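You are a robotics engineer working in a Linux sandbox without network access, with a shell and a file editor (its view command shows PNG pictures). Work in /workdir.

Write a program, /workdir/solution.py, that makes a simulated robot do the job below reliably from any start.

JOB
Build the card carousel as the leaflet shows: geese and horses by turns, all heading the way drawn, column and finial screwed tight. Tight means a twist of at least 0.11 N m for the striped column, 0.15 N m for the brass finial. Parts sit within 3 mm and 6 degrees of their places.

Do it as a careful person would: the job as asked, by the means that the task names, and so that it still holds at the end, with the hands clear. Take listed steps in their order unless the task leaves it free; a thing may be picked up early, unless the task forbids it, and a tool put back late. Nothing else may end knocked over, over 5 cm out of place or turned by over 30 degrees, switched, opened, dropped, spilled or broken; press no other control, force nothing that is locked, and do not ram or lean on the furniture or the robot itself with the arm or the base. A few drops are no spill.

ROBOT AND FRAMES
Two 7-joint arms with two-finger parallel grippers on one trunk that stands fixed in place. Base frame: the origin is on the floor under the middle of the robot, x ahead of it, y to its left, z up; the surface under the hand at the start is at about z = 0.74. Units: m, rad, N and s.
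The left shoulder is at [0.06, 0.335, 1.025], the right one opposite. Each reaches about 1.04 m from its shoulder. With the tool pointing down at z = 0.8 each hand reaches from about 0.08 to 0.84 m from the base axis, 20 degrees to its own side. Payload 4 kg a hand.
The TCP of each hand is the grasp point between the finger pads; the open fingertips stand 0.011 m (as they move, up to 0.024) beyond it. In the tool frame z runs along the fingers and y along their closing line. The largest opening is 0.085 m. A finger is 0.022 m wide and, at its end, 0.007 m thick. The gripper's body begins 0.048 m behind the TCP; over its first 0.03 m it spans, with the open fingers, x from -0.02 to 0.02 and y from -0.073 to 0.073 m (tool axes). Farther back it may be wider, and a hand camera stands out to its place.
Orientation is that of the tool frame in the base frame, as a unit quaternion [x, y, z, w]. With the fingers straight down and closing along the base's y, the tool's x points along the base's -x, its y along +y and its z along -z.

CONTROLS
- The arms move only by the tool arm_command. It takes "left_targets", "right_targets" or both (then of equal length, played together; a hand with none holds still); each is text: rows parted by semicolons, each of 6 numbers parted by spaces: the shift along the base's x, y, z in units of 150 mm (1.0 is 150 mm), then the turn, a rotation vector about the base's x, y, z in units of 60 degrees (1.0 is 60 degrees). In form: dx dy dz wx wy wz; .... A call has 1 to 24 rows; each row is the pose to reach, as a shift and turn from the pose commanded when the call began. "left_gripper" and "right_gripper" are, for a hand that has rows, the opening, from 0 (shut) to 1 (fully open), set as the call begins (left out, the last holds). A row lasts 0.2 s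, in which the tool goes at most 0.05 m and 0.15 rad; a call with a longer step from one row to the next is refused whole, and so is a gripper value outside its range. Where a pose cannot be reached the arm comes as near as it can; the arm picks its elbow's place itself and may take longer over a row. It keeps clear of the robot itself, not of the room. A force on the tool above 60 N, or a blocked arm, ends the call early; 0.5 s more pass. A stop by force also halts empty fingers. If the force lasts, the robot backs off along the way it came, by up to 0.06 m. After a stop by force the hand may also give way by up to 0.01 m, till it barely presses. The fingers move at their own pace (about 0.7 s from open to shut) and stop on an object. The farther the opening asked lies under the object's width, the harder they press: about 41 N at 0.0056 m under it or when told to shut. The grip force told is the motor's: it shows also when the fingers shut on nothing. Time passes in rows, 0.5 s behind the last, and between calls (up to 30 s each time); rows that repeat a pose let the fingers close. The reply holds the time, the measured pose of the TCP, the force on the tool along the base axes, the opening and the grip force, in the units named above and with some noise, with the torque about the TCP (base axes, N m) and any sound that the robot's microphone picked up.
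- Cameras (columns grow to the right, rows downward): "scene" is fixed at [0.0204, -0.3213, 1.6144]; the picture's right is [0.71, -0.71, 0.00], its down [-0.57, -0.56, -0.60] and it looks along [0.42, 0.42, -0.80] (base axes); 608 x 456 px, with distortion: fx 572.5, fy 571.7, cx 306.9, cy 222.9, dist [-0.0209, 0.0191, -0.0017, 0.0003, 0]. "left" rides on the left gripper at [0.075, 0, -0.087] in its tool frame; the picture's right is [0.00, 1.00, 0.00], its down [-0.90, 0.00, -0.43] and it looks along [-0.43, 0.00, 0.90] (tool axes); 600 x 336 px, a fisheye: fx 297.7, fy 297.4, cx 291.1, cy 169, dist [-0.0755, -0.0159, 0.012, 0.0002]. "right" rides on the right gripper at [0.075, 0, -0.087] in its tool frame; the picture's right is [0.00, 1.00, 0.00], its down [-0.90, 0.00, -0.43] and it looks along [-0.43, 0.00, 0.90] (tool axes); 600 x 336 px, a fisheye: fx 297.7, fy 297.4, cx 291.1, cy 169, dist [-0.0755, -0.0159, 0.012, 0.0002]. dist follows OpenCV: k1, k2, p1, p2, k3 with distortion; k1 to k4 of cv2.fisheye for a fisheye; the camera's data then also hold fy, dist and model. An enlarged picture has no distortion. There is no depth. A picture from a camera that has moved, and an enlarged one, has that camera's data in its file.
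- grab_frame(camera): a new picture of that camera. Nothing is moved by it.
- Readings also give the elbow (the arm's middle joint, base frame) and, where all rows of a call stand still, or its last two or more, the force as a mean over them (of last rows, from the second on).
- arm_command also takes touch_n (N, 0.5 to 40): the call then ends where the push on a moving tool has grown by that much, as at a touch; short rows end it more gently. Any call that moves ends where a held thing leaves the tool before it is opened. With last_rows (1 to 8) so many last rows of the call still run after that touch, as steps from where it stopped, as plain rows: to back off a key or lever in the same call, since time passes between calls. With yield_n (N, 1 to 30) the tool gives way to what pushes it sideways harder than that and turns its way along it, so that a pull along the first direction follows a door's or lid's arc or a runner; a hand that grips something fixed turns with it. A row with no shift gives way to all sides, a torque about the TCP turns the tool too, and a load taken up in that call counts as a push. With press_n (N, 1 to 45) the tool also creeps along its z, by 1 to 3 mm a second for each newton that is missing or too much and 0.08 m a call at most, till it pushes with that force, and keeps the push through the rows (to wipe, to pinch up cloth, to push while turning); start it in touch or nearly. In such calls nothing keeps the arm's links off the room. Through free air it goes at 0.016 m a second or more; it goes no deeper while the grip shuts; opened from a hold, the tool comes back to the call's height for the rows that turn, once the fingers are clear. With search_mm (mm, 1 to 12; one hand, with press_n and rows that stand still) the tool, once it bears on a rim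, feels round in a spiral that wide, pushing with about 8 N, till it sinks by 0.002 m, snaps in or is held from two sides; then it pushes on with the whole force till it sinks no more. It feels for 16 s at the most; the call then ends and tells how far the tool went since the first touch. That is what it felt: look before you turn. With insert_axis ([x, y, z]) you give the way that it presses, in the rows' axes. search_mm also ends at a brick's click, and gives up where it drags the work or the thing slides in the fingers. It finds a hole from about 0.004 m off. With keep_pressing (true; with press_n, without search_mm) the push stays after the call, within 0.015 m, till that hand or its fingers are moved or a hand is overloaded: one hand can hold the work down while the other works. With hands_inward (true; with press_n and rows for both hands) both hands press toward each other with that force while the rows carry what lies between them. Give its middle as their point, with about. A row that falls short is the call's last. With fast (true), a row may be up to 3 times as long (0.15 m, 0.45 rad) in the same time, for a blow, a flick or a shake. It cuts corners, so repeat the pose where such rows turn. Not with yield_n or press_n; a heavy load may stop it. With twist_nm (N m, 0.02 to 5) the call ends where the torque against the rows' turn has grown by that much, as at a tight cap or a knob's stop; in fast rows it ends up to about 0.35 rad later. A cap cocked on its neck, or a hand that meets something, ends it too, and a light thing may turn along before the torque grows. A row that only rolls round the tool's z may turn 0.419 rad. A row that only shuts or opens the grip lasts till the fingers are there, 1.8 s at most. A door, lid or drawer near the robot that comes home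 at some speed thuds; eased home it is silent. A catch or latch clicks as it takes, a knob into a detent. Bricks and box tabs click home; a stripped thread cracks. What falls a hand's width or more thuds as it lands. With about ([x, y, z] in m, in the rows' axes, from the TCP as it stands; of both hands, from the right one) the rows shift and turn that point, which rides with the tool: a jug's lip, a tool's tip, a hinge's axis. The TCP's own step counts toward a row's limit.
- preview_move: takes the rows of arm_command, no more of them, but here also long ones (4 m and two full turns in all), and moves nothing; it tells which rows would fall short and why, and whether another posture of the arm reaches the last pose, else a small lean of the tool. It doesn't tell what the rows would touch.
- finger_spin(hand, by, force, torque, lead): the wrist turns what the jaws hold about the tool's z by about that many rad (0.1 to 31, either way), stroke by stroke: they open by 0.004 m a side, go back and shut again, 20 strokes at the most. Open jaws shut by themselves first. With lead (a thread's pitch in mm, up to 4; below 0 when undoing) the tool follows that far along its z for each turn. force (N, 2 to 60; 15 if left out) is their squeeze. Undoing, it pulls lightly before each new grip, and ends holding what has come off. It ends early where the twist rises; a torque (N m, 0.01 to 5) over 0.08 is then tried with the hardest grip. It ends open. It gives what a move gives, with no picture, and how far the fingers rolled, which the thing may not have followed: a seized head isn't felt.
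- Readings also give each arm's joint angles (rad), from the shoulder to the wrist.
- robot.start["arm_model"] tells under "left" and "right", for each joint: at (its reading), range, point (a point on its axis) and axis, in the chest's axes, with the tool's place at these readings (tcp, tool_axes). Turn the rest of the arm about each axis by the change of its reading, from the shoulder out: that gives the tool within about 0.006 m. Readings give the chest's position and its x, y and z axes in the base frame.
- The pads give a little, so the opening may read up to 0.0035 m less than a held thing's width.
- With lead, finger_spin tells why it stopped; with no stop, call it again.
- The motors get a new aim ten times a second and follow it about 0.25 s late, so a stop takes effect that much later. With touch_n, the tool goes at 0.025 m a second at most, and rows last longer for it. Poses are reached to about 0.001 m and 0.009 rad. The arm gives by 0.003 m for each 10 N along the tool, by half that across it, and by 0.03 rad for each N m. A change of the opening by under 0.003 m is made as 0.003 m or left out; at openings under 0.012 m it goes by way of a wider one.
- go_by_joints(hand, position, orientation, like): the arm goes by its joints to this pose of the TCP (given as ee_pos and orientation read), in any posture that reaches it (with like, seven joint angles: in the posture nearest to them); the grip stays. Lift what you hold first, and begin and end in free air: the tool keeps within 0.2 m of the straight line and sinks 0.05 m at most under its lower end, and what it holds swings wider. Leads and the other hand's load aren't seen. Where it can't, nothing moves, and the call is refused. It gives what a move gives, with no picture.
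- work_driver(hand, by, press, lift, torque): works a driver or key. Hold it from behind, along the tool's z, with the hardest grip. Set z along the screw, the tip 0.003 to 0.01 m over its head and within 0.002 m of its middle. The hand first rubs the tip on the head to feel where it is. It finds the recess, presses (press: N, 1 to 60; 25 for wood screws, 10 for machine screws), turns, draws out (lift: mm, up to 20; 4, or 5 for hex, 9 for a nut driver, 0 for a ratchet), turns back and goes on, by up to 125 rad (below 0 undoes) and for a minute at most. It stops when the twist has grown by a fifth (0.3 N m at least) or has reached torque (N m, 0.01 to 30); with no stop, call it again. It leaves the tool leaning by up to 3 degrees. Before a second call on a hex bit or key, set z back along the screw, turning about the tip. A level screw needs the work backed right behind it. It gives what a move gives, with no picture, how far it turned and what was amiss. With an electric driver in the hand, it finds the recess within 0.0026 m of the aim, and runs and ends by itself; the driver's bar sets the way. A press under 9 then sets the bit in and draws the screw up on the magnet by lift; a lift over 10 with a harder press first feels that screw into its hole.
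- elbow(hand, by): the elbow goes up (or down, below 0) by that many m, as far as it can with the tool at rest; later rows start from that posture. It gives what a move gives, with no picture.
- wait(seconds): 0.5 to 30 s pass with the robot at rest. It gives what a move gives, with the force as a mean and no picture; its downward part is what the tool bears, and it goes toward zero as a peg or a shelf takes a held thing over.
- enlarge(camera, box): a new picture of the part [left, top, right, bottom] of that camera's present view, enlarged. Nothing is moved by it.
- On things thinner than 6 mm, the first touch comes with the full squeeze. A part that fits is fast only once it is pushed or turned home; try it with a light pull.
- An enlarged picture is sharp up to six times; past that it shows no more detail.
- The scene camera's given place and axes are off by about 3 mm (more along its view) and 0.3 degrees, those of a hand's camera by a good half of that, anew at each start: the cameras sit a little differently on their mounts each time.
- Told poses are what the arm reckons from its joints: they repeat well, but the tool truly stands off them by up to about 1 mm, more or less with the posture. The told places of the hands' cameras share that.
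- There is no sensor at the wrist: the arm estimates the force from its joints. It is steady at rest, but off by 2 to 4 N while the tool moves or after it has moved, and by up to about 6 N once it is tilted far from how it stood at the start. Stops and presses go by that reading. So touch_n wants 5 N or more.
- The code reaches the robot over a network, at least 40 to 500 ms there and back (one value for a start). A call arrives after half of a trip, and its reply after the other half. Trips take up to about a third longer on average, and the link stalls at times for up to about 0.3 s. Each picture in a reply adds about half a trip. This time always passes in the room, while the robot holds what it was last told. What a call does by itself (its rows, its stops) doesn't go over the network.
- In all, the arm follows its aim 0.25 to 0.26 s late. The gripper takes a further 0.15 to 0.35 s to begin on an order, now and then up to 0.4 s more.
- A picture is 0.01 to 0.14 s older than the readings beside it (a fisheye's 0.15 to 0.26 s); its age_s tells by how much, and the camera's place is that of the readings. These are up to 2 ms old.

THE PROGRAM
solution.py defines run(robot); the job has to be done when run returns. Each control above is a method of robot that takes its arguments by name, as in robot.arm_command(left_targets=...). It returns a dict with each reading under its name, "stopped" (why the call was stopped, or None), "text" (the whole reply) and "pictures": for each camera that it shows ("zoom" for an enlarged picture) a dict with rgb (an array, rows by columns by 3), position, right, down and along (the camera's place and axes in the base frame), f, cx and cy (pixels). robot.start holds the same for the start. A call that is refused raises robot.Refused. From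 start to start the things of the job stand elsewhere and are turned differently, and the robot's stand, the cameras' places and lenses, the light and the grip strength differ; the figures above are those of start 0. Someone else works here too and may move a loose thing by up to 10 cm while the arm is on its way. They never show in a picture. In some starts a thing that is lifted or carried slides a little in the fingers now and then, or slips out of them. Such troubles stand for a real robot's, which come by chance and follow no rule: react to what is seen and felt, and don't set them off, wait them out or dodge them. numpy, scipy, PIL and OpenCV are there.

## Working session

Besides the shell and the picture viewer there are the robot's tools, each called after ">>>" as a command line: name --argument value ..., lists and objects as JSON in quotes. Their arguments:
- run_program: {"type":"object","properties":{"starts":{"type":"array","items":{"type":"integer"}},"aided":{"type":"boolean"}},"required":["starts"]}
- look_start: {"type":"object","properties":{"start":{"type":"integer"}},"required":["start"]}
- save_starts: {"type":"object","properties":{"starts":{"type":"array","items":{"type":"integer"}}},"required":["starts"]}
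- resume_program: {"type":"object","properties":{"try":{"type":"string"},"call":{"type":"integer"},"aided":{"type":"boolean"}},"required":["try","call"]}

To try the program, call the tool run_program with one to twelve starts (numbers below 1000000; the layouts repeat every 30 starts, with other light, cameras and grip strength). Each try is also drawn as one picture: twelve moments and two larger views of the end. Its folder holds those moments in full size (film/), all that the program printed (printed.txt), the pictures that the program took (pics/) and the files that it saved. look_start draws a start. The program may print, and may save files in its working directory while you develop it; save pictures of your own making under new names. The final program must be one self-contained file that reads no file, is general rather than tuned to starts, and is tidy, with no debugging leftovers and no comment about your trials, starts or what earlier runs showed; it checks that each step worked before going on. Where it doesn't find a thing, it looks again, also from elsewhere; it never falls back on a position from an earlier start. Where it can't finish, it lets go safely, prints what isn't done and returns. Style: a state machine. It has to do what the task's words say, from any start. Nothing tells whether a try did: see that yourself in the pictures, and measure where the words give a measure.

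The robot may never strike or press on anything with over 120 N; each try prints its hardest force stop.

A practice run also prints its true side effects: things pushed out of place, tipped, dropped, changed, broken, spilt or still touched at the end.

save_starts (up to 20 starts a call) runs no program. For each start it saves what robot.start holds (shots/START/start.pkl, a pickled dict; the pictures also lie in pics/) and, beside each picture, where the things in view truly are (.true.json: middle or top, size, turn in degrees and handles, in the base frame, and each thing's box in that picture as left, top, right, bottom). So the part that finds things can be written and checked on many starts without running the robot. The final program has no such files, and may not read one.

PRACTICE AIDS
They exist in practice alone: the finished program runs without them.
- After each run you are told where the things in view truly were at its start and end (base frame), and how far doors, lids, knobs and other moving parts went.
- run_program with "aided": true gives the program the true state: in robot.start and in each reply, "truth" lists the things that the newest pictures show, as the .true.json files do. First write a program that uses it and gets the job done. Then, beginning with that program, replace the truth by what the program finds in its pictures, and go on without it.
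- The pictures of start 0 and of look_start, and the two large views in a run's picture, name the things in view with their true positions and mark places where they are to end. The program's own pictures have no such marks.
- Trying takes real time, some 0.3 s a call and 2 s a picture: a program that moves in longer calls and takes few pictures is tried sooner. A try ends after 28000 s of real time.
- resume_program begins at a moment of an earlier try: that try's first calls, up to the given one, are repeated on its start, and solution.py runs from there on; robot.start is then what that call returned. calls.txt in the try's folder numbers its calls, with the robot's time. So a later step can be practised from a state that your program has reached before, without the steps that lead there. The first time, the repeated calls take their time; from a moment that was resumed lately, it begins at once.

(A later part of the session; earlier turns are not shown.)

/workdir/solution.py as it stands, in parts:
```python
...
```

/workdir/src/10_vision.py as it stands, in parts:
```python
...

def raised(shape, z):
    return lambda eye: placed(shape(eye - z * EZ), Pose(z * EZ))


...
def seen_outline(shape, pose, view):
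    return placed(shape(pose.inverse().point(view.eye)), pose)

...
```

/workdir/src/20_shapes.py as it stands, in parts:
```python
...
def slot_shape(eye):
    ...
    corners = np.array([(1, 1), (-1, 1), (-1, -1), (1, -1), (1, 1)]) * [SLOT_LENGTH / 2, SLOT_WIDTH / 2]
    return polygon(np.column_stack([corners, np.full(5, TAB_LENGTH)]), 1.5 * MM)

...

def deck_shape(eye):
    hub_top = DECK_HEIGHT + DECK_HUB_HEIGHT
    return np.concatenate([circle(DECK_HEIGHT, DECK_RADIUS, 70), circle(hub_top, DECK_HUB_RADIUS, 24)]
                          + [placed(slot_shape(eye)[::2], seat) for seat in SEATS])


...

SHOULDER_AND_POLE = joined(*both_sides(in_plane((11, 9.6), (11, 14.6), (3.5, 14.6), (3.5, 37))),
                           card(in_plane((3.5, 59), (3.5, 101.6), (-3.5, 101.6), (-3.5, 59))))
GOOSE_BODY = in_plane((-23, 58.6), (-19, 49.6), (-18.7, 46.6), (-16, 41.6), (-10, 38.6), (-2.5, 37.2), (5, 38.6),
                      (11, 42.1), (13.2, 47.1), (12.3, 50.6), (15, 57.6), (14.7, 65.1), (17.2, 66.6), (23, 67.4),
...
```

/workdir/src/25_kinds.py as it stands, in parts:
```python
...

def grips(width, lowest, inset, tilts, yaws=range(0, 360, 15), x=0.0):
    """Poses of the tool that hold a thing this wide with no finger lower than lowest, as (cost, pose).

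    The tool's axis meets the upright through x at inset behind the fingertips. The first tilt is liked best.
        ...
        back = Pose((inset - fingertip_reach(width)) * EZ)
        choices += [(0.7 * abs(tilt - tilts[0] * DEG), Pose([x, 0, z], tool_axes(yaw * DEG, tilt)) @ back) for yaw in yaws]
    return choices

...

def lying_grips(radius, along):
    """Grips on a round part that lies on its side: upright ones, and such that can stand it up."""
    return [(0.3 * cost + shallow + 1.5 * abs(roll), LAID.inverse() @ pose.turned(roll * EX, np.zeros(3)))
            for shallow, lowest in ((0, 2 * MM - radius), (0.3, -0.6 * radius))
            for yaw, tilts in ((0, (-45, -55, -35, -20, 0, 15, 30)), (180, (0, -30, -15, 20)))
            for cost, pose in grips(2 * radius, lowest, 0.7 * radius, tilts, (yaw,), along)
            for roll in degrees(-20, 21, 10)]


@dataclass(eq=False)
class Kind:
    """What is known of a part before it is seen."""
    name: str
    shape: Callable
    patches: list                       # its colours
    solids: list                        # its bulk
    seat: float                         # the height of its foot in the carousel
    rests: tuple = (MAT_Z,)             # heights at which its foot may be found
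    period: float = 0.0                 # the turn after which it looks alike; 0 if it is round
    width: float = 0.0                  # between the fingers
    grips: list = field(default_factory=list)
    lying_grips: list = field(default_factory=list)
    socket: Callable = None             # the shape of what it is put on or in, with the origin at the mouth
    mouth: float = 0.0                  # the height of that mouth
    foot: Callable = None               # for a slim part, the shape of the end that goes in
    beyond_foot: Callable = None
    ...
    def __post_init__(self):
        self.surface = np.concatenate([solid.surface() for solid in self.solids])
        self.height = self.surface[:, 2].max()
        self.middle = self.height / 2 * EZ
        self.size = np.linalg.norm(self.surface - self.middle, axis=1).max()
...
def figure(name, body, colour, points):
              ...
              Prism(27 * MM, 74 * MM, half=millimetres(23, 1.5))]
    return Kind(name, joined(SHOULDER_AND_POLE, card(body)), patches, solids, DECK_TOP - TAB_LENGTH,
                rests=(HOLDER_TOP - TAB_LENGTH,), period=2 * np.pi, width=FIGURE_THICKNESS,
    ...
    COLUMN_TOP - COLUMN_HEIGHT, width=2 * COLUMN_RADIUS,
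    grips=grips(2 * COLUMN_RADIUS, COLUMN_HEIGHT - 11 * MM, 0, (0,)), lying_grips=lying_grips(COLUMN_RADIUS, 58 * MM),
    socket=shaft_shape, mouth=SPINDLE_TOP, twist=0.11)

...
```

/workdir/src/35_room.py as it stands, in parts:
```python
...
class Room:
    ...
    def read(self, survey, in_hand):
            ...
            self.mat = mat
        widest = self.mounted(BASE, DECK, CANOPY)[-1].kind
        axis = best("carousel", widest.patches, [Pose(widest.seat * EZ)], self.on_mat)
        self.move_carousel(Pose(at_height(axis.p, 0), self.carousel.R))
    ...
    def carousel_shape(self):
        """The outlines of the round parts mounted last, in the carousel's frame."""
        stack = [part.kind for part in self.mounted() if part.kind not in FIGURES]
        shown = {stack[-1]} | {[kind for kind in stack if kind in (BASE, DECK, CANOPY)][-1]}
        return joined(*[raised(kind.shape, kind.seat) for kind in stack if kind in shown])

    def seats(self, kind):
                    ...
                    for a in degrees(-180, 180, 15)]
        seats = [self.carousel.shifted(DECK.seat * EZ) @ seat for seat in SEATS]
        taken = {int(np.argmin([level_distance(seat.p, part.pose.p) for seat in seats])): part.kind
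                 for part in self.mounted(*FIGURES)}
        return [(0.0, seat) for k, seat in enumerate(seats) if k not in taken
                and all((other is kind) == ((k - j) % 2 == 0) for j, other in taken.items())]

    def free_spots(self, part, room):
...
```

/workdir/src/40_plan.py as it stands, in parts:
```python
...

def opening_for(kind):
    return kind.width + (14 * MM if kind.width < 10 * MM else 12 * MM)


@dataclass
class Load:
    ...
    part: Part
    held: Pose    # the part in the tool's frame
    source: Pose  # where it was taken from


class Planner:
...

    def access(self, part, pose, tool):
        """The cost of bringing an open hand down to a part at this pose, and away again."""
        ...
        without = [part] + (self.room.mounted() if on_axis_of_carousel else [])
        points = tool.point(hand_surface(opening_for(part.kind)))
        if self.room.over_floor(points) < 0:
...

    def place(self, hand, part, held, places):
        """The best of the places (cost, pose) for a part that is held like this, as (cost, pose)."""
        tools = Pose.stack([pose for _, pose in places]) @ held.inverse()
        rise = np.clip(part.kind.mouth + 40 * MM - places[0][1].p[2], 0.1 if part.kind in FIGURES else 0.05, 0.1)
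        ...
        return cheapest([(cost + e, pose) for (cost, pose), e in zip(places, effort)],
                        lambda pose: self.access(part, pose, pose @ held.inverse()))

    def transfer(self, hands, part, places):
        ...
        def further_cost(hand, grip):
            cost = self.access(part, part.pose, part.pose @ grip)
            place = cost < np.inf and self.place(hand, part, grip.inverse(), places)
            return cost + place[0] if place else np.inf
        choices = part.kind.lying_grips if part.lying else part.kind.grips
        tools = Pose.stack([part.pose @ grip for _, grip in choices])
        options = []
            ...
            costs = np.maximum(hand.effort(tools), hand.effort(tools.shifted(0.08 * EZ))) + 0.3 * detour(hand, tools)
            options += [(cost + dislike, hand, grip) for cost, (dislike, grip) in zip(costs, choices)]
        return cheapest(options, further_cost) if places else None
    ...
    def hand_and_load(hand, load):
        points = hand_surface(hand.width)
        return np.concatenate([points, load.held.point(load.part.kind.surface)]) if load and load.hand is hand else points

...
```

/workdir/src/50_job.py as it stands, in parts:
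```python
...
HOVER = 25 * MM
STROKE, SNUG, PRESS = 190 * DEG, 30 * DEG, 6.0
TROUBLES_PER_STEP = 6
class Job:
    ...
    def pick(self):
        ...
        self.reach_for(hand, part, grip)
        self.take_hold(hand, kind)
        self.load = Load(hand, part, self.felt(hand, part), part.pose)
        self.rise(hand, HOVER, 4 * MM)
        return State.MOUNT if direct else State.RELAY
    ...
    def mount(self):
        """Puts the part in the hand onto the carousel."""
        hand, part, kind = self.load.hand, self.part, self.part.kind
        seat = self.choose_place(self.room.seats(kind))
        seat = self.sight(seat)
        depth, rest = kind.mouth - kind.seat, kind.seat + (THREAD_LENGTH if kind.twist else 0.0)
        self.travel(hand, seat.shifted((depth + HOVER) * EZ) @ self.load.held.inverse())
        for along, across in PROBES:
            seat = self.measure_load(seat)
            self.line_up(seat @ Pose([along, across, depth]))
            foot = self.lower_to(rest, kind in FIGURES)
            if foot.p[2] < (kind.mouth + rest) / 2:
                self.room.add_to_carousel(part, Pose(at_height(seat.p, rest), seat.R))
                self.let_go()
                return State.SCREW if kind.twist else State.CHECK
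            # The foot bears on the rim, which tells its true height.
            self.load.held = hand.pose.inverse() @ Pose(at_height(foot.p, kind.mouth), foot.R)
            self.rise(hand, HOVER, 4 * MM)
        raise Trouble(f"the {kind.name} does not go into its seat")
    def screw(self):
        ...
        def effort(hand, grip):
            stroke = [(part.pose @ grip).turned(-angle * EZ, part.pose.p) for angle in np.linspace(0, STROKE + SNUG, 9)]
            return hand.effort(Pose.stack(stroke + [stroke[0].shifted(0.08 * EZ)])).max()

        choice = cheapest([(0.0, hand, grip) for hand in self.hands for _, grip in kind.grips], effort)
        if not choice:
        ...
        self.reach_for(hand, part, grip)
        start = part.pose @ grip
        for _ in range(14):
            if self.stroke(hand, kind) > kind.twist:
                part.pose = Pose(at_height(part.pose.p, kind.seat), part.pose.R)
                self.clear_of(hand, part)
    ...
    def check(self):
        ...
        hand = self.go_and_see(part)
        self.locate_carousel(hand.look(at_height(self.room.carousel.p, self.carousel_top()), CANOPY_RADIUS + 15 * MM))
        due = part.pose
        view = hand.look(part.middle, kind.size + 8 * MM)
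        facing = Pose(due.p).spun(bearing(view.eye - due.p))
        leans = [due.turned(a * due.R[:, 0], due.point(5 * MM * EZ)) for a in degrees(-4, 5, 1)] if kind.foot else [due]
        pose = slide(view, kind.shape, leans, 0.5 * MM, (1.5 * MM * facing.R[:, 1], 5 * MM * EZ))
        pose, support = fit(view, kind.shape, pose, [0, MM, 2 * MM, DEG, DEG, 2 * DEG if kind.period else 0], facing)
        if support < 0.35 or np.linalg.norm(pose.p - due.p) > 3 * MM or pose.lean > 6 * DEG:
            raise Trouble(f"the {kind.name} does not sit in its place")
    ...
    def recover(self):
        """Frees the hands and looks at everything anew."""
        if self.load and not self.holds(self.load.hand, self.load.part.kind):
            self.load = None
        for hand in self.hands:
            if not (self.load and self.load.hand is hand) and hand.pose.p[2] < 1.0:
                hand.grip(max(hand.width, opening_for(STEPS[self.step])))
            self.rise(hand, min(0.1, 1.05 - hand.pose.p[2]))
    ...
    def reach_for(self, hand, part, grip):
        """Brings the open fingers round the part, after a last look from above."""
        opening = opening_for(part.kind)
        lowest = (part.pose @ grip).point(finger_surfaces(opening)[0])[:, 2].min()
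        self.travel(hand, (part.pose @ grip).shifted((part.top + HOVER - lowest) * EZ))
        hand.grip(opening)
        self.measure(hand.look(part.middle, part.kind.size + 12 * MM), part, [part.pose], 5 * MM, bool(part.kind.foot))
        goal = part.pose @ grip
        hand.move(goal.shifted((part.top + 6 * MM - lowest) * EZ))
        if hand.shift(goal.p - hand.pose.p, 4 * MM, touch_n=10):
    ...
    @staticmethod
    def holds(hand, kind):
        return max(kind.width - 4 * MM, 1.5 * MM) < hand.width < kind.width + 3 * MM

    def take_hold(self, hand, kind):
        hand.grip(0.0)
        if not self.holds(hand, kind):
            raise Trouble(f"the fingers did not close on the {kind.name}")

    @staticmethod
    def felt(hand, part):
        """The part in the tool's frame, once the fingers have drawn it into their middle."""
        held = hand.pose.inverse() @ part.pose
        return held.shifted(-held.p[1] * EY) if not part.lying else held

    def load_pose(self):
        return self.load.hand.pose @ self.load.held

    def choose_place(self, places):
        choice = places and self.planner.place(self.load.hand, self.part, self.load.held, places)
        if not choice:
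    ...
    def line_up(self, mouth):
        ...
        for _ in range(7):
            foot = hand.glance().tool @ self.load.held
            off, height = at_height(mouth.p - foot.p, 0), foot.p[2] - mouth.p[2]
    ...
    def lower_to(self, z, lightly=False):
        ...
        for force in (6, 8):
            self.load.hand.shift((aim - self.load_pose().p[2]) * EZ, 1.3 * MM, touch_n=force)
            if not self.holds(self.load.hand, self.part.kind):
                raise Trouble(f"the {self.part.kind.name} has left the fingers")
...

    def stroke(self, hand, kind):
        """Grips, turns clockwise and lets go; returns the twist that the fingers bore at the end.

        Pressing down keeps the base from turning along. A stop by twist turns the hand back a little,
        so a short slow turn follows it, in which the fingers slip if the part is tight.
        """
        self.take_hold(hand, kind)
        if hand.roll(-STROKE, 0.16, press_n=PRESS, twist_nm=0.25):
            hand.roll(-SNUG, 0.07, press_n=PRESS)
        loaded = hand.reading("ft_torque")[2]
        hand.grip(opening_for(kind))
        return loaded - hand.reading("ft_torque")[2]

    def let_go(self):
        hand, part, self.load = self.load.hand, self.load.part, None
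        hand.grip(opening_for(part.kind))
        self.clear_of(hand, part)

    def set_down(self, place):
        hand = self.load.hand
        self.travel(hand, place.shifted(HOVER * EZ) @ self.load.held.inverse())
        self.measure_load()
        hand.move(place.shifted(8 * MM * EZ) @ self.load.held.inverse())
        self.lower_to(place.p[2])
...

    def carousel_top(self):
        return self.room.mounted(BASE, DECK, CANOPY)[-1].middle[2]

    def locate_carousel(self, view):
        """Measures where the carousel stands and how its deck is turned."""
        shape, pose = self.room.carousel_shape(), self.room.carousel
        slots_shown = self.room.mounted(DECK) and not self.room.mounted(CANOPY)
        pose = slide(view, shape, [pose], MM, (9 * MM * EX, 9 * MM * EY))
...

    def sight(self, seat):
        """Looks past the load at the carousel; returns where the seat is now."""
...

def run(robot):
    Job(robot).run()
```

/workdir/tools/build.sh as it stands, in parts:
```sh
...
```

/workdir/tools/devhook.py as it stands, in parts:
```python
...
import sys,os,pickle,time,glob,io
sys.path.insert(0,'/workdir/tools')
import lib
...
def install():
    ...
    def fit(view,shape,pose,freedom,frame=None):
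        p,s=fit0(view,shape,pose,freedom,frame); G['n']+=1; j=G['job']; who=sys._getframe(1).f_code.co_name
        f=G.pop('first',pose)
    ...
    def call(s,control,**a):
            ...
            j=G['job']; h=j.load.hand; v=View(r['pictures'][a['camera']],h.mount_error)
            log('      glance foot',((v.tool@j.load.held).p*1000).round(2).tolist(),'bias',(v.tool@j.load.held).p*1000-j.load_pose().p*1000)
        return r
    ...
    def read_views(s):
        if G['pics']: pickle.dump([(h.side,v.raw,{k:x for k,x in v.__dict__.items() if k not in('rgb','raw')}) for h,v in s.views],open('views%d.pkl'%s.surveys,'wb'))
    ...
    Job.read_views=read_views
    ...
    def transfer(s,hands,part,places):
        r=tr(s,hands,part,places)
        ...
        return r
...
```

View /workdir/runs/033_start3/f027_column_measure.jpg

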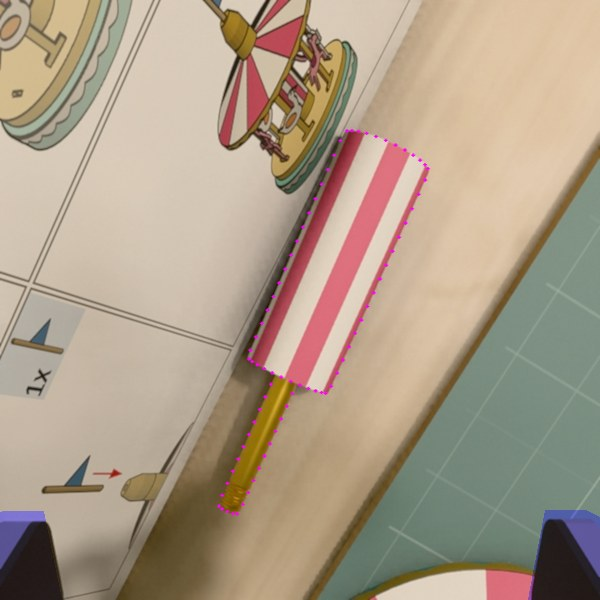

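```bash
cd /workdir
python3 - <<'EOF'
import sys; sys.path.insert(0,'tools')
from ed import sub
sub('20_shapes.py',
'''def deck_shape(eye):
    hub_top = DECK_HEIGHT + DECK_HUB_HEIGHT
    return np.concatenate([circle(DECK_HEIGHT, DECK_RADIUS, 70), circle(hub_top, DECK_HUB_RADIUS, 24)]
                          + [placed(slot_shape(eye)[::2], seat) for seat in SEATS])
''','''def disc_shape(eye):
    """The deck without its slots."""
    hub_top = DECK_HEIGHT + DECK_HUB_HEIGHT
    return np.concatenate([circle(DECK_HEIGHT, DECK_RADIUS, 70), circle(hub_top, DECK_HUB_RADIUS, 24)])


deck_shape = joined(disc_shape, *[moved(slot_shape, seat) for seat in SEATS])
''',
'polygon(np.column_stack([corners, np.full(5, TAB_LENGTH)]), 1.5 * MM)','polygon(np.column_stack([corners, np.full(5, TAB_LENGTH)]), 2 * MM)',
'''SHOULDER_AND_POLE = joined(*both_sides(in_plane((11, 9.6), (11, 14.6), (3.5, 14.6), (3.5, 37))),
                           card(in_plane((3.5, 59), (3.5, 101.6), (-3.5, 101.6), (-3.5, 59))))
''','''lower_pole_shape = joined(*both_sides(in_plane((11, 9.6), (11, 14.6), (3.5, 14.6), (3.5, 37))))
upper_pole_shape = card(in_plane((3.5, 59), (3.5, 101.6), (-3.5, 101.6), (-3.5, 59)))
''')
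sub('10_vision.py',
'''def raised(shape, z):
    return lambda eye: placed(shape(eye - z * EZ), Pose(z * EZ))
''','''def moved(shape, pose):
    back = pose.inverse()
    return lambda eye: placed(shape(back.point(eye)), pose)


def raised(shape, z):
    return moved(shape, Pose(z * EZ))
''',
'return placed(shape(pose.inverse().point(view.eye)), pose)','return moved(shape, pose)(view.eye)')
sub('25_kinds.py',
'''def grips(width, lowest, inset, tilts, yaws=range(0, 360, 15), x=0.0):
    """Poses of the tool that hold a thing this wide with no finger lower than lowest, as (cost, pose).
''','''@dataclass
class Grip:
    """A way to hold a part."""
    tool: Pose  # in the part's frame
    width: float
    dislike: float = 0.0

    @property
    def opening(self):
        """Of the fingers before they shut, and after they let go."""
        return self.width + (14 * MM if self.width < 10 * MM else 12 * MM)


def grips(width, lowest, inset, tilts, yaws=range(0, 360, 15), x=0.0):
    """Grips on a thing this wide with no finger lower than lowest.
''',
'''        choices += [(0.7 * abs(tilt - tilts[0] * DEG), Pose([x, 0, z], tool_axes(yaw * DEG, tilt)) @ back) for yaw in yaws]
''','''        choices += [Grip(Pose([x, 0, z], tool_axes(yaw * DEG, tilt)) @ back, width, 0.7 * abs(tilt - tilts[0] * DEG))
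                    for yaw in yaws]
''',
'''def lying_grips(radius, along):
    """Grips on a round part that lies on its side: upright ones, and such that can stand it up."""
    return [(0.3 * cost + shallow + 1.5 * abs(roll), LAID.inverse() @ pose.turned(roll * EX, np.zeros(3)))
            for shallow, lowest in ((0, 2 * MM - radius), (0.3, -0.6 * radius))
            for yaw, tilts in ((0, (-45, -55, -35, -20, 0, 15, 30)), (180, (0, -30, -15, 20)))
            for cost, pose in grips(2 * radius, lowest, 0.7 * radius, tilts, (yaw,), along)
            for roll in degrees(-20, 21, 10)]
''','''def lying_grips(radius, along, depth, dislike=0.0):
    """Grips on a round part that lies on its side: upright ones, and such that can stand it up.

    The fingers reach below its axis by the depth.
    """
    return [Grip(LAID.inverse() @ grip.tool.turned(roll * EX, np.zeros(3)), grip.width,
                 dislike + 0.3 * grip.dislike + 1.5 * abs(roll))
            for yaw, tilts in ((0, (-45, -55, -35, -20, 0, 15, 30)), (180, (0, -30, -15, 20)))
            for grip in grips(2 * radius, -depth, 0.7 * depth, tilts, (yaw,), along)
            for roll in degrees(-20, 21, 10)]
''',
'joined(SHOULDER_AND_POLE, card(body))','joined(lower_pole_shape, upper_pole_shape, card(body))',
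''' lying_grips=lying_grips(COLUMN_RADIUS, 58 * MM),
''','''
    lying_grips=(lying_grips(COLUMN_RADIUS, 58 * MM, 13 * MM) + lying_grips(COLUMN_RADIUS, 58 * MM, 9 * MM, 0.3)
                 + lying_grips(SHAFT_RADIUS, COLUMN_HEIGHT + 27 * MM, 11 * MM, 0.8)),
''')
sub('35_room.py',
'''        """The outlines of the round parts mounted last, in the carousel's frame."""
        stack = [part.kind for part in self.mounted() if part.kind not in FIGURES]
        shown = {stack[-1]} | {[kind for kind in stack if kind in (BASE, DECK, CANOPY)][-1]}
        return joined(*[raised(kind.shape, kind.seat) for kind in stack if kind in shown])
''','''        """The outlines of what is seen of the carousel from above, in its own frame."""
        widest, last = self.widest(), [part.kind for part in self.mounted() if part.kind not in FIGURES][-1]
        shapes = [raised(disc_shape if kind is DECK else kind.shape, kind.seat) for kind in {widest, last}]
        if widest is DECK:
            shapes += [moved(lower_pole_shape if k in self.riders() else slot_shape, Pose(DECK.seat * EZ) @ seat)
                       for k, seat in enumerate(SEATS)]
        return joined(*shapes)

    def widest(self):
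        """The kind of the uppermost disc of the carousel."""
        return self.mounted(BASE, DECK, CANOPY)[-1].kind

    def riders(self):
        """The kinds of the mounted figures, by the numbers of their seats."""
        return {round(bearing(self.carousel.inverse().point(part.pose.p)) / DECK.period) % len(SEATS): part.kind
                for part in self.mounted(*FIGURES)}
''',
'''        seats = [self.carousel.shifted(DECK.seat * EZ) @ seat for seat in SEATS]
        taken = {int(np.argmin([level_distance(seat.p, part.pose.p) for seat in seats])): part.kind
                 for part in self.mounted(*FIGURES)}
        return [(0.0, seat) for k, seat in enumerate(seats) if k not in taken
                and all((other is kind) == ((k - j) % 2 == 0) for j, other in taken.items())]
''','''        taken = self.riders()
        return [(0.0, self.carousel.shifted(DECK.seat * EZ) @ seat) for k, seat in enumerate(SEATS)
                if k not in taken and all((other is kind) == ((k - j) % 2 == 0) for j, other in taken.items())]
''',
'''        widest = self.mounted(BASE, DECK, CANOPY)[-1].kind
''','''        widest = self.widest()
''')
sub('40_plan.py',
'''def opening_for(kind):
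    return kind.width + (14 * MM if kind.width < 10 * MM else 12 * MM)


''','',
'''    held: Pose    # the part in the tool's frame
    source: Pose  # where it was taken from
''','''    grip: Grip
    source: Pose  # where it was taken from

    def pose(self, tool=None):
        """Where the part is, or would be with the tool at this pose."""
        return (tool or self.hand.pose) @ self.grip.tool.inverse()

    def place_at(self, pose, tool=None):
        """Notes that the part is at this pose."""
        self.grip = Grip(pose.inverse() @ (tool or self.hand.pose), self.grip.width)
''',
'def access(self, part, pose, tool):','def access(self, part, pose, grip):',
'points = tool.point(hand_surface(opening_for(part.kind)))','points = (pose @ grip.tool).point(hand_surface(grip.opening))',
'def place(self, hand, part, held, places):','def place(self, hand, part, grip, places):',
'places]) @ held.inverse()','places]) @ grip.tool',
'lambda pose: self.access(part, pose, pose @ held.inverse()))','lambda pose: self.access(part, pose, grip))',
'self.access(part, part.pose, part.pose @ grip)','self.access(part, part.pose, grip)',
'self.place(hand, part, grip.inverse(), places)','self.place(hand, part, grip, places)',
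'[part.pose @ grip for _, grip in choices]','[part.pose @ grip.tool for grip in choices]',
'[(cost + dislike, hand, grip) for cost, (dislike, grip) in zip(costs, choices)]','[(cost + grip.dislike, hand, grip) for cost, grip in zip(costs, choices)]',
'load.held.point(load.part.kind.surface)','load.pose(Pose()).point(load.part.kind.surface)')
sub('50_job.py',
'STROKE, SNUG, PRESS = 190 * DEG, 30 * DEG, 6.0','STROKE, SNUG, PRESS = 190 * DEG, 8 * DEG, 6.0',
'''        self.take_hold(hand, kind)
        self.load = Load(hand, part, self.felt(hand, part), part.pose)
''','''        self.take_hold(hand, grip)
        self.load = Load(hand, part, grip, part.pose)
        self.load.place_at(part.pose.shifted(self.centring(hand, part)))
''',
'''        hand, part, kind = self.load.hand, self.part, self.part.kind
        seat = self.choose_place(self.room.seats(kind))
        seat = self.sight(seat)
        depth, rest = kind.mouth - kind.seat, kind.seat + (THREAD_LENGTH if kind.twist else 0.0)
        self.travel(hand, seat.shifted((depth + HOVER) * EZ) @ self.load.held.inverse())
        for along, across in PROBES:
            seat = self.measure_load(seat)
            self.line_up(seat @ Pose([along, across, depth]))
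            foot = self.lower_to(rest, kind in FIGURES)
            if foot.p[2] < (kind.mouth + rest) / 2:
                self.room.add_to_carousel(part, Pose(at_height(seat.p, rest), seat.R))
                self.let_go()
                return State.SCREW if kind.twist else State.CHECK
            # The foot bears on the rim, which tells its true height.
            self.load.held = hand.pose.inverse() @ Pose(at_height(foot.p, kind.mouth), foot.R)
''','''        hand, part, kind, room = self.load.hand, self.part, self.part.kind, self.room
        seat = room.carousel.inverse() @ self.choose_place(room.seats(kind))
        mouth, rest = (Pose(at_height(seat.p, z), seat.R) for z in (kind.mouth, kind.seat + kind.thread))
        self.sight(mouth)
        self.travel(hand, room.carousel @ mouth.shifted(HOVER * EZ) @ self.load.grip.tool)
        for along, across in PROBES:
            self.measure_foot(mouth) if kind.foot else self.measure_load()
            self.line_up(room.carousel @ mouth @ Pose([along, across, 0]))
            foot = self.lower_to(rest.p[2], kind in FIGURES)
            if foot.p[2] < (kind.mouth + rest.p[2]) / 2:
                room.add_to_carousel(part, room.carousel @ rest)
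                self.let_go()
                return State.SCREW if kind.twist else State.CHECK
            # The foot bears on the rim, which tells its true height.
            self.load.place_at(Pose(at_height(foot.p, kind.mouth), foot.R))
''',
'(part.pose @ grip).turned(-angle','(part.pose @ grip.tool).turned(-angle',
'for _, grip in kind.grips], effort)','for grip in kind.grips], effort)',
'''        start = part.pose @ grip
        for _ in range(14):
            if self.stroke(hand, kind) > kind.twist:
''','''        start, twists = part.pose @ grip.tool, [0.0]
        for _ in range(16):
            twists.append(self.stroke(hand, grip, running_free=twists[-1] < 0.07))
            if twists[-1] > 2 * kind.twist + 0.05 or min(twists[-2:]) > kind.twist + 0.02:
''',
'''        facing = Pose(due.p).spun(bearing(view.eye - due.p))
''','',
'''        pose = slide(view, kind.shape, leans, 0.5 * MM, (1.5 * MM * facing.R[:, 1], 5 * MM * EZ))
        pose, support = fit(view, kind.shape, pose, [0, MM, 2 * MM, DEG, DEG, 2 * DEG if kind.period else 0], facing)
''','''        pose = slide(view, kind.shape, leans, 0.5 * MM, (2 * MM * EX, 2 * MM * EY))
        pose, support = fit(view, kind.shape, pose, [MM, MM, 0, DEG, DEG, 2 * DEG if kind.period else 0])
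''',
'not self.holds(self.load.hand, self.load.part.kind):\n            self.load = None','not self.holds(self.load.hand, self.load.grip):\n            self.load = None',
'opening_for(STEPS[self.step])','STEPS[self.step].grips[0].opening',
'''        opening = opening_for(part.kind)
        lowest = (part.pose @ grip).point(finger_surfaces(opening)[0])[:, 2].min()
        self.travel(hand, (part.pose @ grip).shifted((part.top + HOVER - lowest) * EZ))
        hand.grip(opening)
''','''        lowest = (part.pose @ grip.tool).point(np.concatenate(finger_surfaces(grip.opening)))[:, 2].min()
        self.travel(hand, (part.pose @ grip.tool).shifted((part.top + HOVER - lowest) * EZ))
        hand.grip(grip.opening)
''',
'goal = part.pose @ grip\n','goal = part.pose @ grip.tool\n',
'''    def holds(hand, kind):
        return max(kind.width - 4 * MM, 1.5 * MM) < hand.width < kind.width + 3 * MM

    def take_hold(self, hand, kind):
        hand.grip(0.0)
        if not self.holds(hand, kind):
            raise Trouble(f"the fingers did not close on the {kind.name}")

    @staticmethod
    def felt(hand, part):
        """The part in the tool's frame, once the fingers have drawn it into their middle."""
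        held = hand.pose.inverse() @ part.pose
        return held.shifted(-held.p[1] * EY) if not part.lying else held

    def load_pose(self):
        return self.load.hand.pose @ self.load.held
''','''    def holds(hand, grip):
        return max(grip.width - 4 * MM, 1.5 * MM) < hand.width < grip.width + 3 * MM

    def take_hold(self, hand, grip):
        hand.grip(0.0)
        if not self.holds(hand, grip):
            raise Trouble(f"the fingers did not close on the {self.part.kind.name}")

    @staticmethod
    def centring(hand, part):
        """How the fingers shift a part as they draw it into their middle."""
        closing = hand.pose.R[:, 1]
        return dot(hand.pose.p - part.middle, closing) * closing
''',
'self.part, self.load.held, places)','self.part, self.load.grip, places)',
'foot = hand.glance().tool @ self.load.held','foot = self.load.pose(hand.glance().tool)',
'''            if not self.holds(self.load.hand, self.part.kind):''','''            if not self.holds(self.load.hand, self.load.grip):''',
'self.load_pose()','self.load.pose()',
'''    def stroke(self, hand, kind):
        """Grips, turns clockwise and lets go; returns the twist that the fingers bore at the end.

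        Pressing down keeps the base from turning along. A stop by twist turns the hand back a little,
        so a short slow turn follows it, in which the fingers slip if the part is tight.
        """
        self.take_hold(hand, kind)
        if hand.roll(-STROKE, 0.16, press_n=PRESS, twist_nm=0.25):
            hand.roll(-SNUG, 0.07, press_n=PRESS)
        loaded = hand.reading("ft_torque")[2]
        hand.grip(opening_for(kind))
''','''    def stroke(self, hand, grip, running_free):
        """Grips, turns clockwise and lets go; returns the twist that the fingers bore at the end.

        Pressing down keeps the base from turning along. A stop by twist turns the hand back a little,
        so a short slow turn follows it. A part that no longer runs free gets only that short turn.
        """
        self.take_hold(hand, grip)
        if not running_free or hand.roll(-STROKE, 0.16, press_n=PRESS, twist_nm=0.25):
            hand.roll(-SNUG, 0.04, press_n=PRESS)
        loaded = hand.reading("ft_torque")[2]
        hand.grip(grip.opening)
''',
'''        hand, part, self.load = self.load.hand, self.load.part, None
        hand.grip(opening_for(part.kind))
        self.clear_of(hand, part)
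''','''        load, self.load = self.load, None
        load.hand.grip(load.grip.opening)
        self.clear_of(load.hand, load.part)
''',
'place.shifted(HOVER * EZ) @ self.load.held.inverse()','place.shifted(HOVER * EZ) @ self.load.grip.tool',
'place.shifted(8 * MM * EZ) @ self.load.held.inverse()','place.shifted(8 * MM * EZ) @ self.load.grip.tool',
'''    def carousel_top(self):
        return self.room.mounted(BASE, DECK, CANOPY)[-1].middle[2]

''','',
'at_height(self.room.carousel.p, self.carousel_top())','at_height(self.room.carousel.p, self.room.widest().seat + 10 * MM)',
'slots_shown = self.room.mounted(DECK) and not self.room.mounted(CANOPY)','slots_shown = self.room.widest() is DECK')
s=open('src/50_job.py').read()
a=s.index('    def sight(self, seat):'); b=s.index('\n\ndef run(robot)')
s=s[:a]+'''    def sight(self, mouth):
        """Looks past the load at the carousel; mouth is where the load must go in, in the carousel's frame."""
        hand, kind, room = self.load.hand, self.part.kind, self.room
        centre = at_height(room.carousel.p, kind.mouth)
        choice = self.planner.sighting(self.load, (room.carousel @ mouth @ self.load.grip.tool).R, centre)
        if not choice:
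            raise Trouble(f"the carousel cannot be seen past the {kind.name}")
        self.travel(hand, choice[1])
        self.locate_carousel(self.look_past_load(centre, CANOPY_RADIUS + 15 * MM))
        if kind not in FIGURES:
            self.measure_mouth(self.look_past_load(room.carousel.point(mouth.p), 20 * MM), mouth)

    def look_past_load(self, point, radius):
        view = self.load.hand.look(point, radius)
        view.blind(self.load.pose(view.tool).point(self.part.kind.surface))
        return view

    def measure_mouth(self, view, mouth):
        """Corrects the carousel's place by the shaft's tip, hole or slot that the load must meet."""
        socket, due = self.part.kind.socket, self.room.carousel @ mouth
        guess = slide(view, socket, [due], 0.4 * MM, (1.6 * MM * EX, 1.6 * MM * EY))
        pose, support = fit(view, socket, guess, [MM, MM, 0, 0, 0, 0])
        if support > 0.5:
            self.room.move_carousel(self.room.carousel.shifted(pose.p - due.p))

    def measure_foot(self, mouth):
        """Measures the foot of a slim load and the mouth below it, in one picture."""
        kind = self.part.kind
        view = self.load.hand.look(self.load.pose().p - 8 * MM * EZ, 25 * MM)
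        self.measure_mouth(view, mouth)
        guess = self.load.pose(view.tool)
        along, across = guess.R[:, 0], guess.R[:, 1]
        pose = slide(view, kind.foot, [guess], 0.25 * MM, (12 * MM * along, 2.5 * MM * across), kind.beyond_foot)
        self.fit_load(view, kind.foot, pose, [0.5 * MM, 0.5 * MM, 0, 0, 0, 0], pose)

    def measure_load(self):
        """Measures how the load sits in the fingers."""
        kind = self.part.kind
        view = self.load.hand.look(self.load.pose().point(kind.middle), kind.size + 10 * MM)
        x, _, z = view.tool.R.T
        pose = slide(view, kind.shape, [self.load.pose(view.tool)], MM, (4 * MM * x, 8 * MM * z))
        self.fit_load(view, kind.shape, pose, [3 * MM, 0.4 * MM, MM, 0.3 * DEG, 2 * DEG, 0], view.tool)

    def fit_load(self, view, shape, guess, freedom, frame):
        pose, support = fit(view, shape, guess, freedom, frame)
        if support < 0.3:
            raise Trouble(f"the {self.part.kind.name} is not seen in the fingers")
        self.load.place_at(pose, view.tool)
'''+s[b:]
open('src/50_job.py','w').write(s)
sub('25_kinds.py',"        self.height = self.surface[:, 2].max()\n","        self.thread = THREAD_LENGTH if self.twist else 0.0\n        self.height = self.surface[:, 2].max()\n")
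sub('/workdir/tools/devhook.py',
"((v.tool@j.load.held).p*1000).round(2).tolist(),'bias',(v.tool@j.load.held).p*1000-j.load_pose().p*1000)","(j.load.pose(v.tool).p*1000).round(2).tolist())",
"t=part.pose@r[2]; log('   plan %.2f'%r[0],","t=part.pose@r[2].tool; log('   plan %.2f w%.0f'%(r[0],r[2].width*1000),",
"who=sys._getframe(1).f_code.co_name","who=sys._getframe(1).f_code.co_name.replace('fit_load','load')")
sub('/workdir/tools/dry.py',"put(job,h,part.pose@grip)","put(job,h,part.pose@grip.tool)","=kind.width","=grip.width","grip.inverse()","grip","(place@grip)","(place@grip.tool)","%(h.side[0],c)","%(h.side[0]+'R'*(kind is COLUMN and grip.width<.01),c)")
EOF
grep -n "held\|opening_for" src/*.py; bash tools/build.sh && python3 - <<'EOF'
import sys; sys.path.insert(0,'/workdir/tools')
s=open('/workdir/tools/dry.py').read().replace("job=setup(n,n%2)","job=setup(n%30,n//30)").replace("else range(30)","else range(60)")
open('/workdir/tools/dry.py','w').write(s)
EOF
python3 tools/dry.py | awk -F'|' '{print $1,$4, ($0~/NO|HIGH/)?"!!"$0:""}' | paste - - - -
```

```text
src/40_plan.py:63:        """The best of the places (cost, pose) for a part that is held like this, as (cost, pose)."""
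src/50_job.py:174:        """Gives back what is still held, clears the hands and tells what is not done."""
 0  col l0.7^ l0.1  	 1  col r0.9^ l0.2  	 2  col l1.1^ r0.1  	 3  col r3.4_ r0.5^ r0.1  
 4  col l1.3^ r0.2  	 5  col r0.3^ r0.0  	 6  col l1.0^ r0.1  	 7  col r1.6^ r0.1  
 8  col l3.5^ r0.1  	 9  col l1.7^ l0.0  	10  col l1.3^ r0.1  	11  col r0.7^ r0.1  
12  col l0.8^ l0.1  	13  col r0.1  	14  col l0.4  !!14 |was l0.6 |dec l0.4 |col l0.4 |goo r0.5 |goo l1.2 |goo r1.3 HIGH1.05 |hor r0.8 |hor r0.5 |hor r0.4 |can l0.4 |fin r0.8 |fla r0.4 1s	15  col r0.9^ r0.1  
16  col r0.9^ r0.2  	17  col r0.7^ r0.0  	18  col l0.4^ r0.1  	19  col r1.1  
20  col l1.0^ l0.1  	21  col r0.2^ r0.0  	22  col l1.1^ l0.0  	23  col l1.9^ r0.1  
24  col r1.0^ r0.2  	25  col r0.8  	26  col l2.1^ r0.4  	27  col l0.4^ l0.1  
28  col rR1.1^ r0.2  	29  col r0.1  	30  col r0.5^ r0.1  	31  col lR1.5^ l0.1  
32  col l0.4^ r0.0  	33  col rR1.1^ r0.1  	34  col l0.6^ r0.0  	35  col l1.3^ r0.1  
36  col r0.8^ r0.1  	37  col r0.2^ r0.1  	38  col l1.8^ r0.1  	39  col r0.6^ r0.1  !!39 |was r0.2 |dec r0.3 |col r0.6^ r0.1 |goo r0.4 |goo r0.4 |goo l0.8 |hor r1.0 HIGH1.05 |hor r0.4 |hor l0.5 |can l0.2 |fin l0.1 |fla r0.4 1s
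40  col l0.4^ r0.3  	41  col l3.3_ r0.4^ r0.1  	42  col l1.4^ r0.2  !!42 |was r0.4 |dec r0.4 |col l1.4^ r0.2 |goo r0.4 |goo r0.5 |goo r0.6 |hor r0.9 |hor l0.5 |hor r1.1 HIGH1.00 |can l0.3 |fin l0.3 |fla r0.4 1s	43  col r0.1  
44  col l0.4  !!44 |was l0.6 |dec l0.4 |col l0.4 |goo r0.5 |goo r0.5 |goo r1.0 |hor r1.3 |hor r0.6 |hor r1.2 HIGH1.05 |can l0.4 |fin r0.8 |fla r0.4 1s	45  col l3.3_ l0.3^ l0.1  	46  col l1.0^ l0.1  !!46 |was r0.3 |dec r0.3 |col l1.0^ l0.1 |goo r0.4 |goo r0.4 |goo l1.6 |hor r1.0 HIGH1.05 |hor r0.4 |hor l0.7 |can l0.3 |fin l0.2 |fla r0.4 1s	47  col r1.4^ r0.2  
48  col r0.4^ r0.1  	49  col r1.1  	50  col l0.4^ l0.1  	51  col l2.6^ r0.1  
52  col l1.2^ l0.1  	53  col r0.2^ r0.0  	54  col l2.4^ r0.1  	55  col r0.8  !!55 |was r0.3 |dec r0.2 |col r0.8 |goo r0.3 |goo r0.5 |goo r1.2 |hor r1.3 HIGH1.24 |hor r0.4 |hor r2.3 |can l0.5 |fin r0.6 |fla r0.2 1s
56  col r0.3^ r0.4  !!56 |was r0.4 |dec r0.3 |col r0.3^ r0.4 |goo r0.5 |goo r0.8 |goo r0.7 |hor r0.9 |hor r1.0 |hor r1.3 HIGH1.07 |can l0.7 |fin r0.8 |fla r0.3 1s	57  col l2.5^ l0.1  	58  col NOPLAN  !!58 |was r0.3 |dec r0.5 |col NOPLAN |goo r0.1 |goo r0.1 |goo r0.6 |hor r0.5 |hor r0.3 |hor l0.7 |can l0.3 |fin l0.3 |fla r0.3 1s	59  col r0.1  
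```

```bash
cd /workdir && python3 - <<'EOF'
import sys; sys.path.insert(0,'tools')
from ed import sub
sub('/workdir/tools/devhook.py',"        rv(s); log(","""        if s.troubles:
            T={(t['name'],tuple(t['centre'])):t for L in G['truth'].values() for c,t in L if c>G['calls']-26}; pickle.dump(list(T.values()),open('truth%d.pkl'%s.surveys,'wb'))
            log('   TRUTH',[(t['centre'],t['yaw'],t['tilt']) for t in T.values() if t['name'].endswith(STEPS[s.step].name)])
        rv(s); log(""")
EOF
cat > tools/st.sh <<'EOF'
#!/bin/bash
# st.sh RUN : one block per start: troubles and last state
cd /workdir/runs
for r in $(ls -d $1* | sort -V); do echo "$r: $(grep '==' $r/log.txt | tail -1) | $(grep ' truth ' $r/log.txt | tail -1 | grep -o ', [0-9]*)' | tr -d ',) ' | tr '\n' ' ')"; grep -E '!!|TRUTH|DROP' $r/log.txt | sed 's/; the commanded.*//; s/stopped in row//; s/  */ /g; s/^/    /' | cut -c1-${2:-200}; done
EOF
chmod +x tools/st.sh; tools/sol.sh "" "j.troubles and j.state not in (State.RECOVER,State.SURVEY)"
```

```text
(no output)
```

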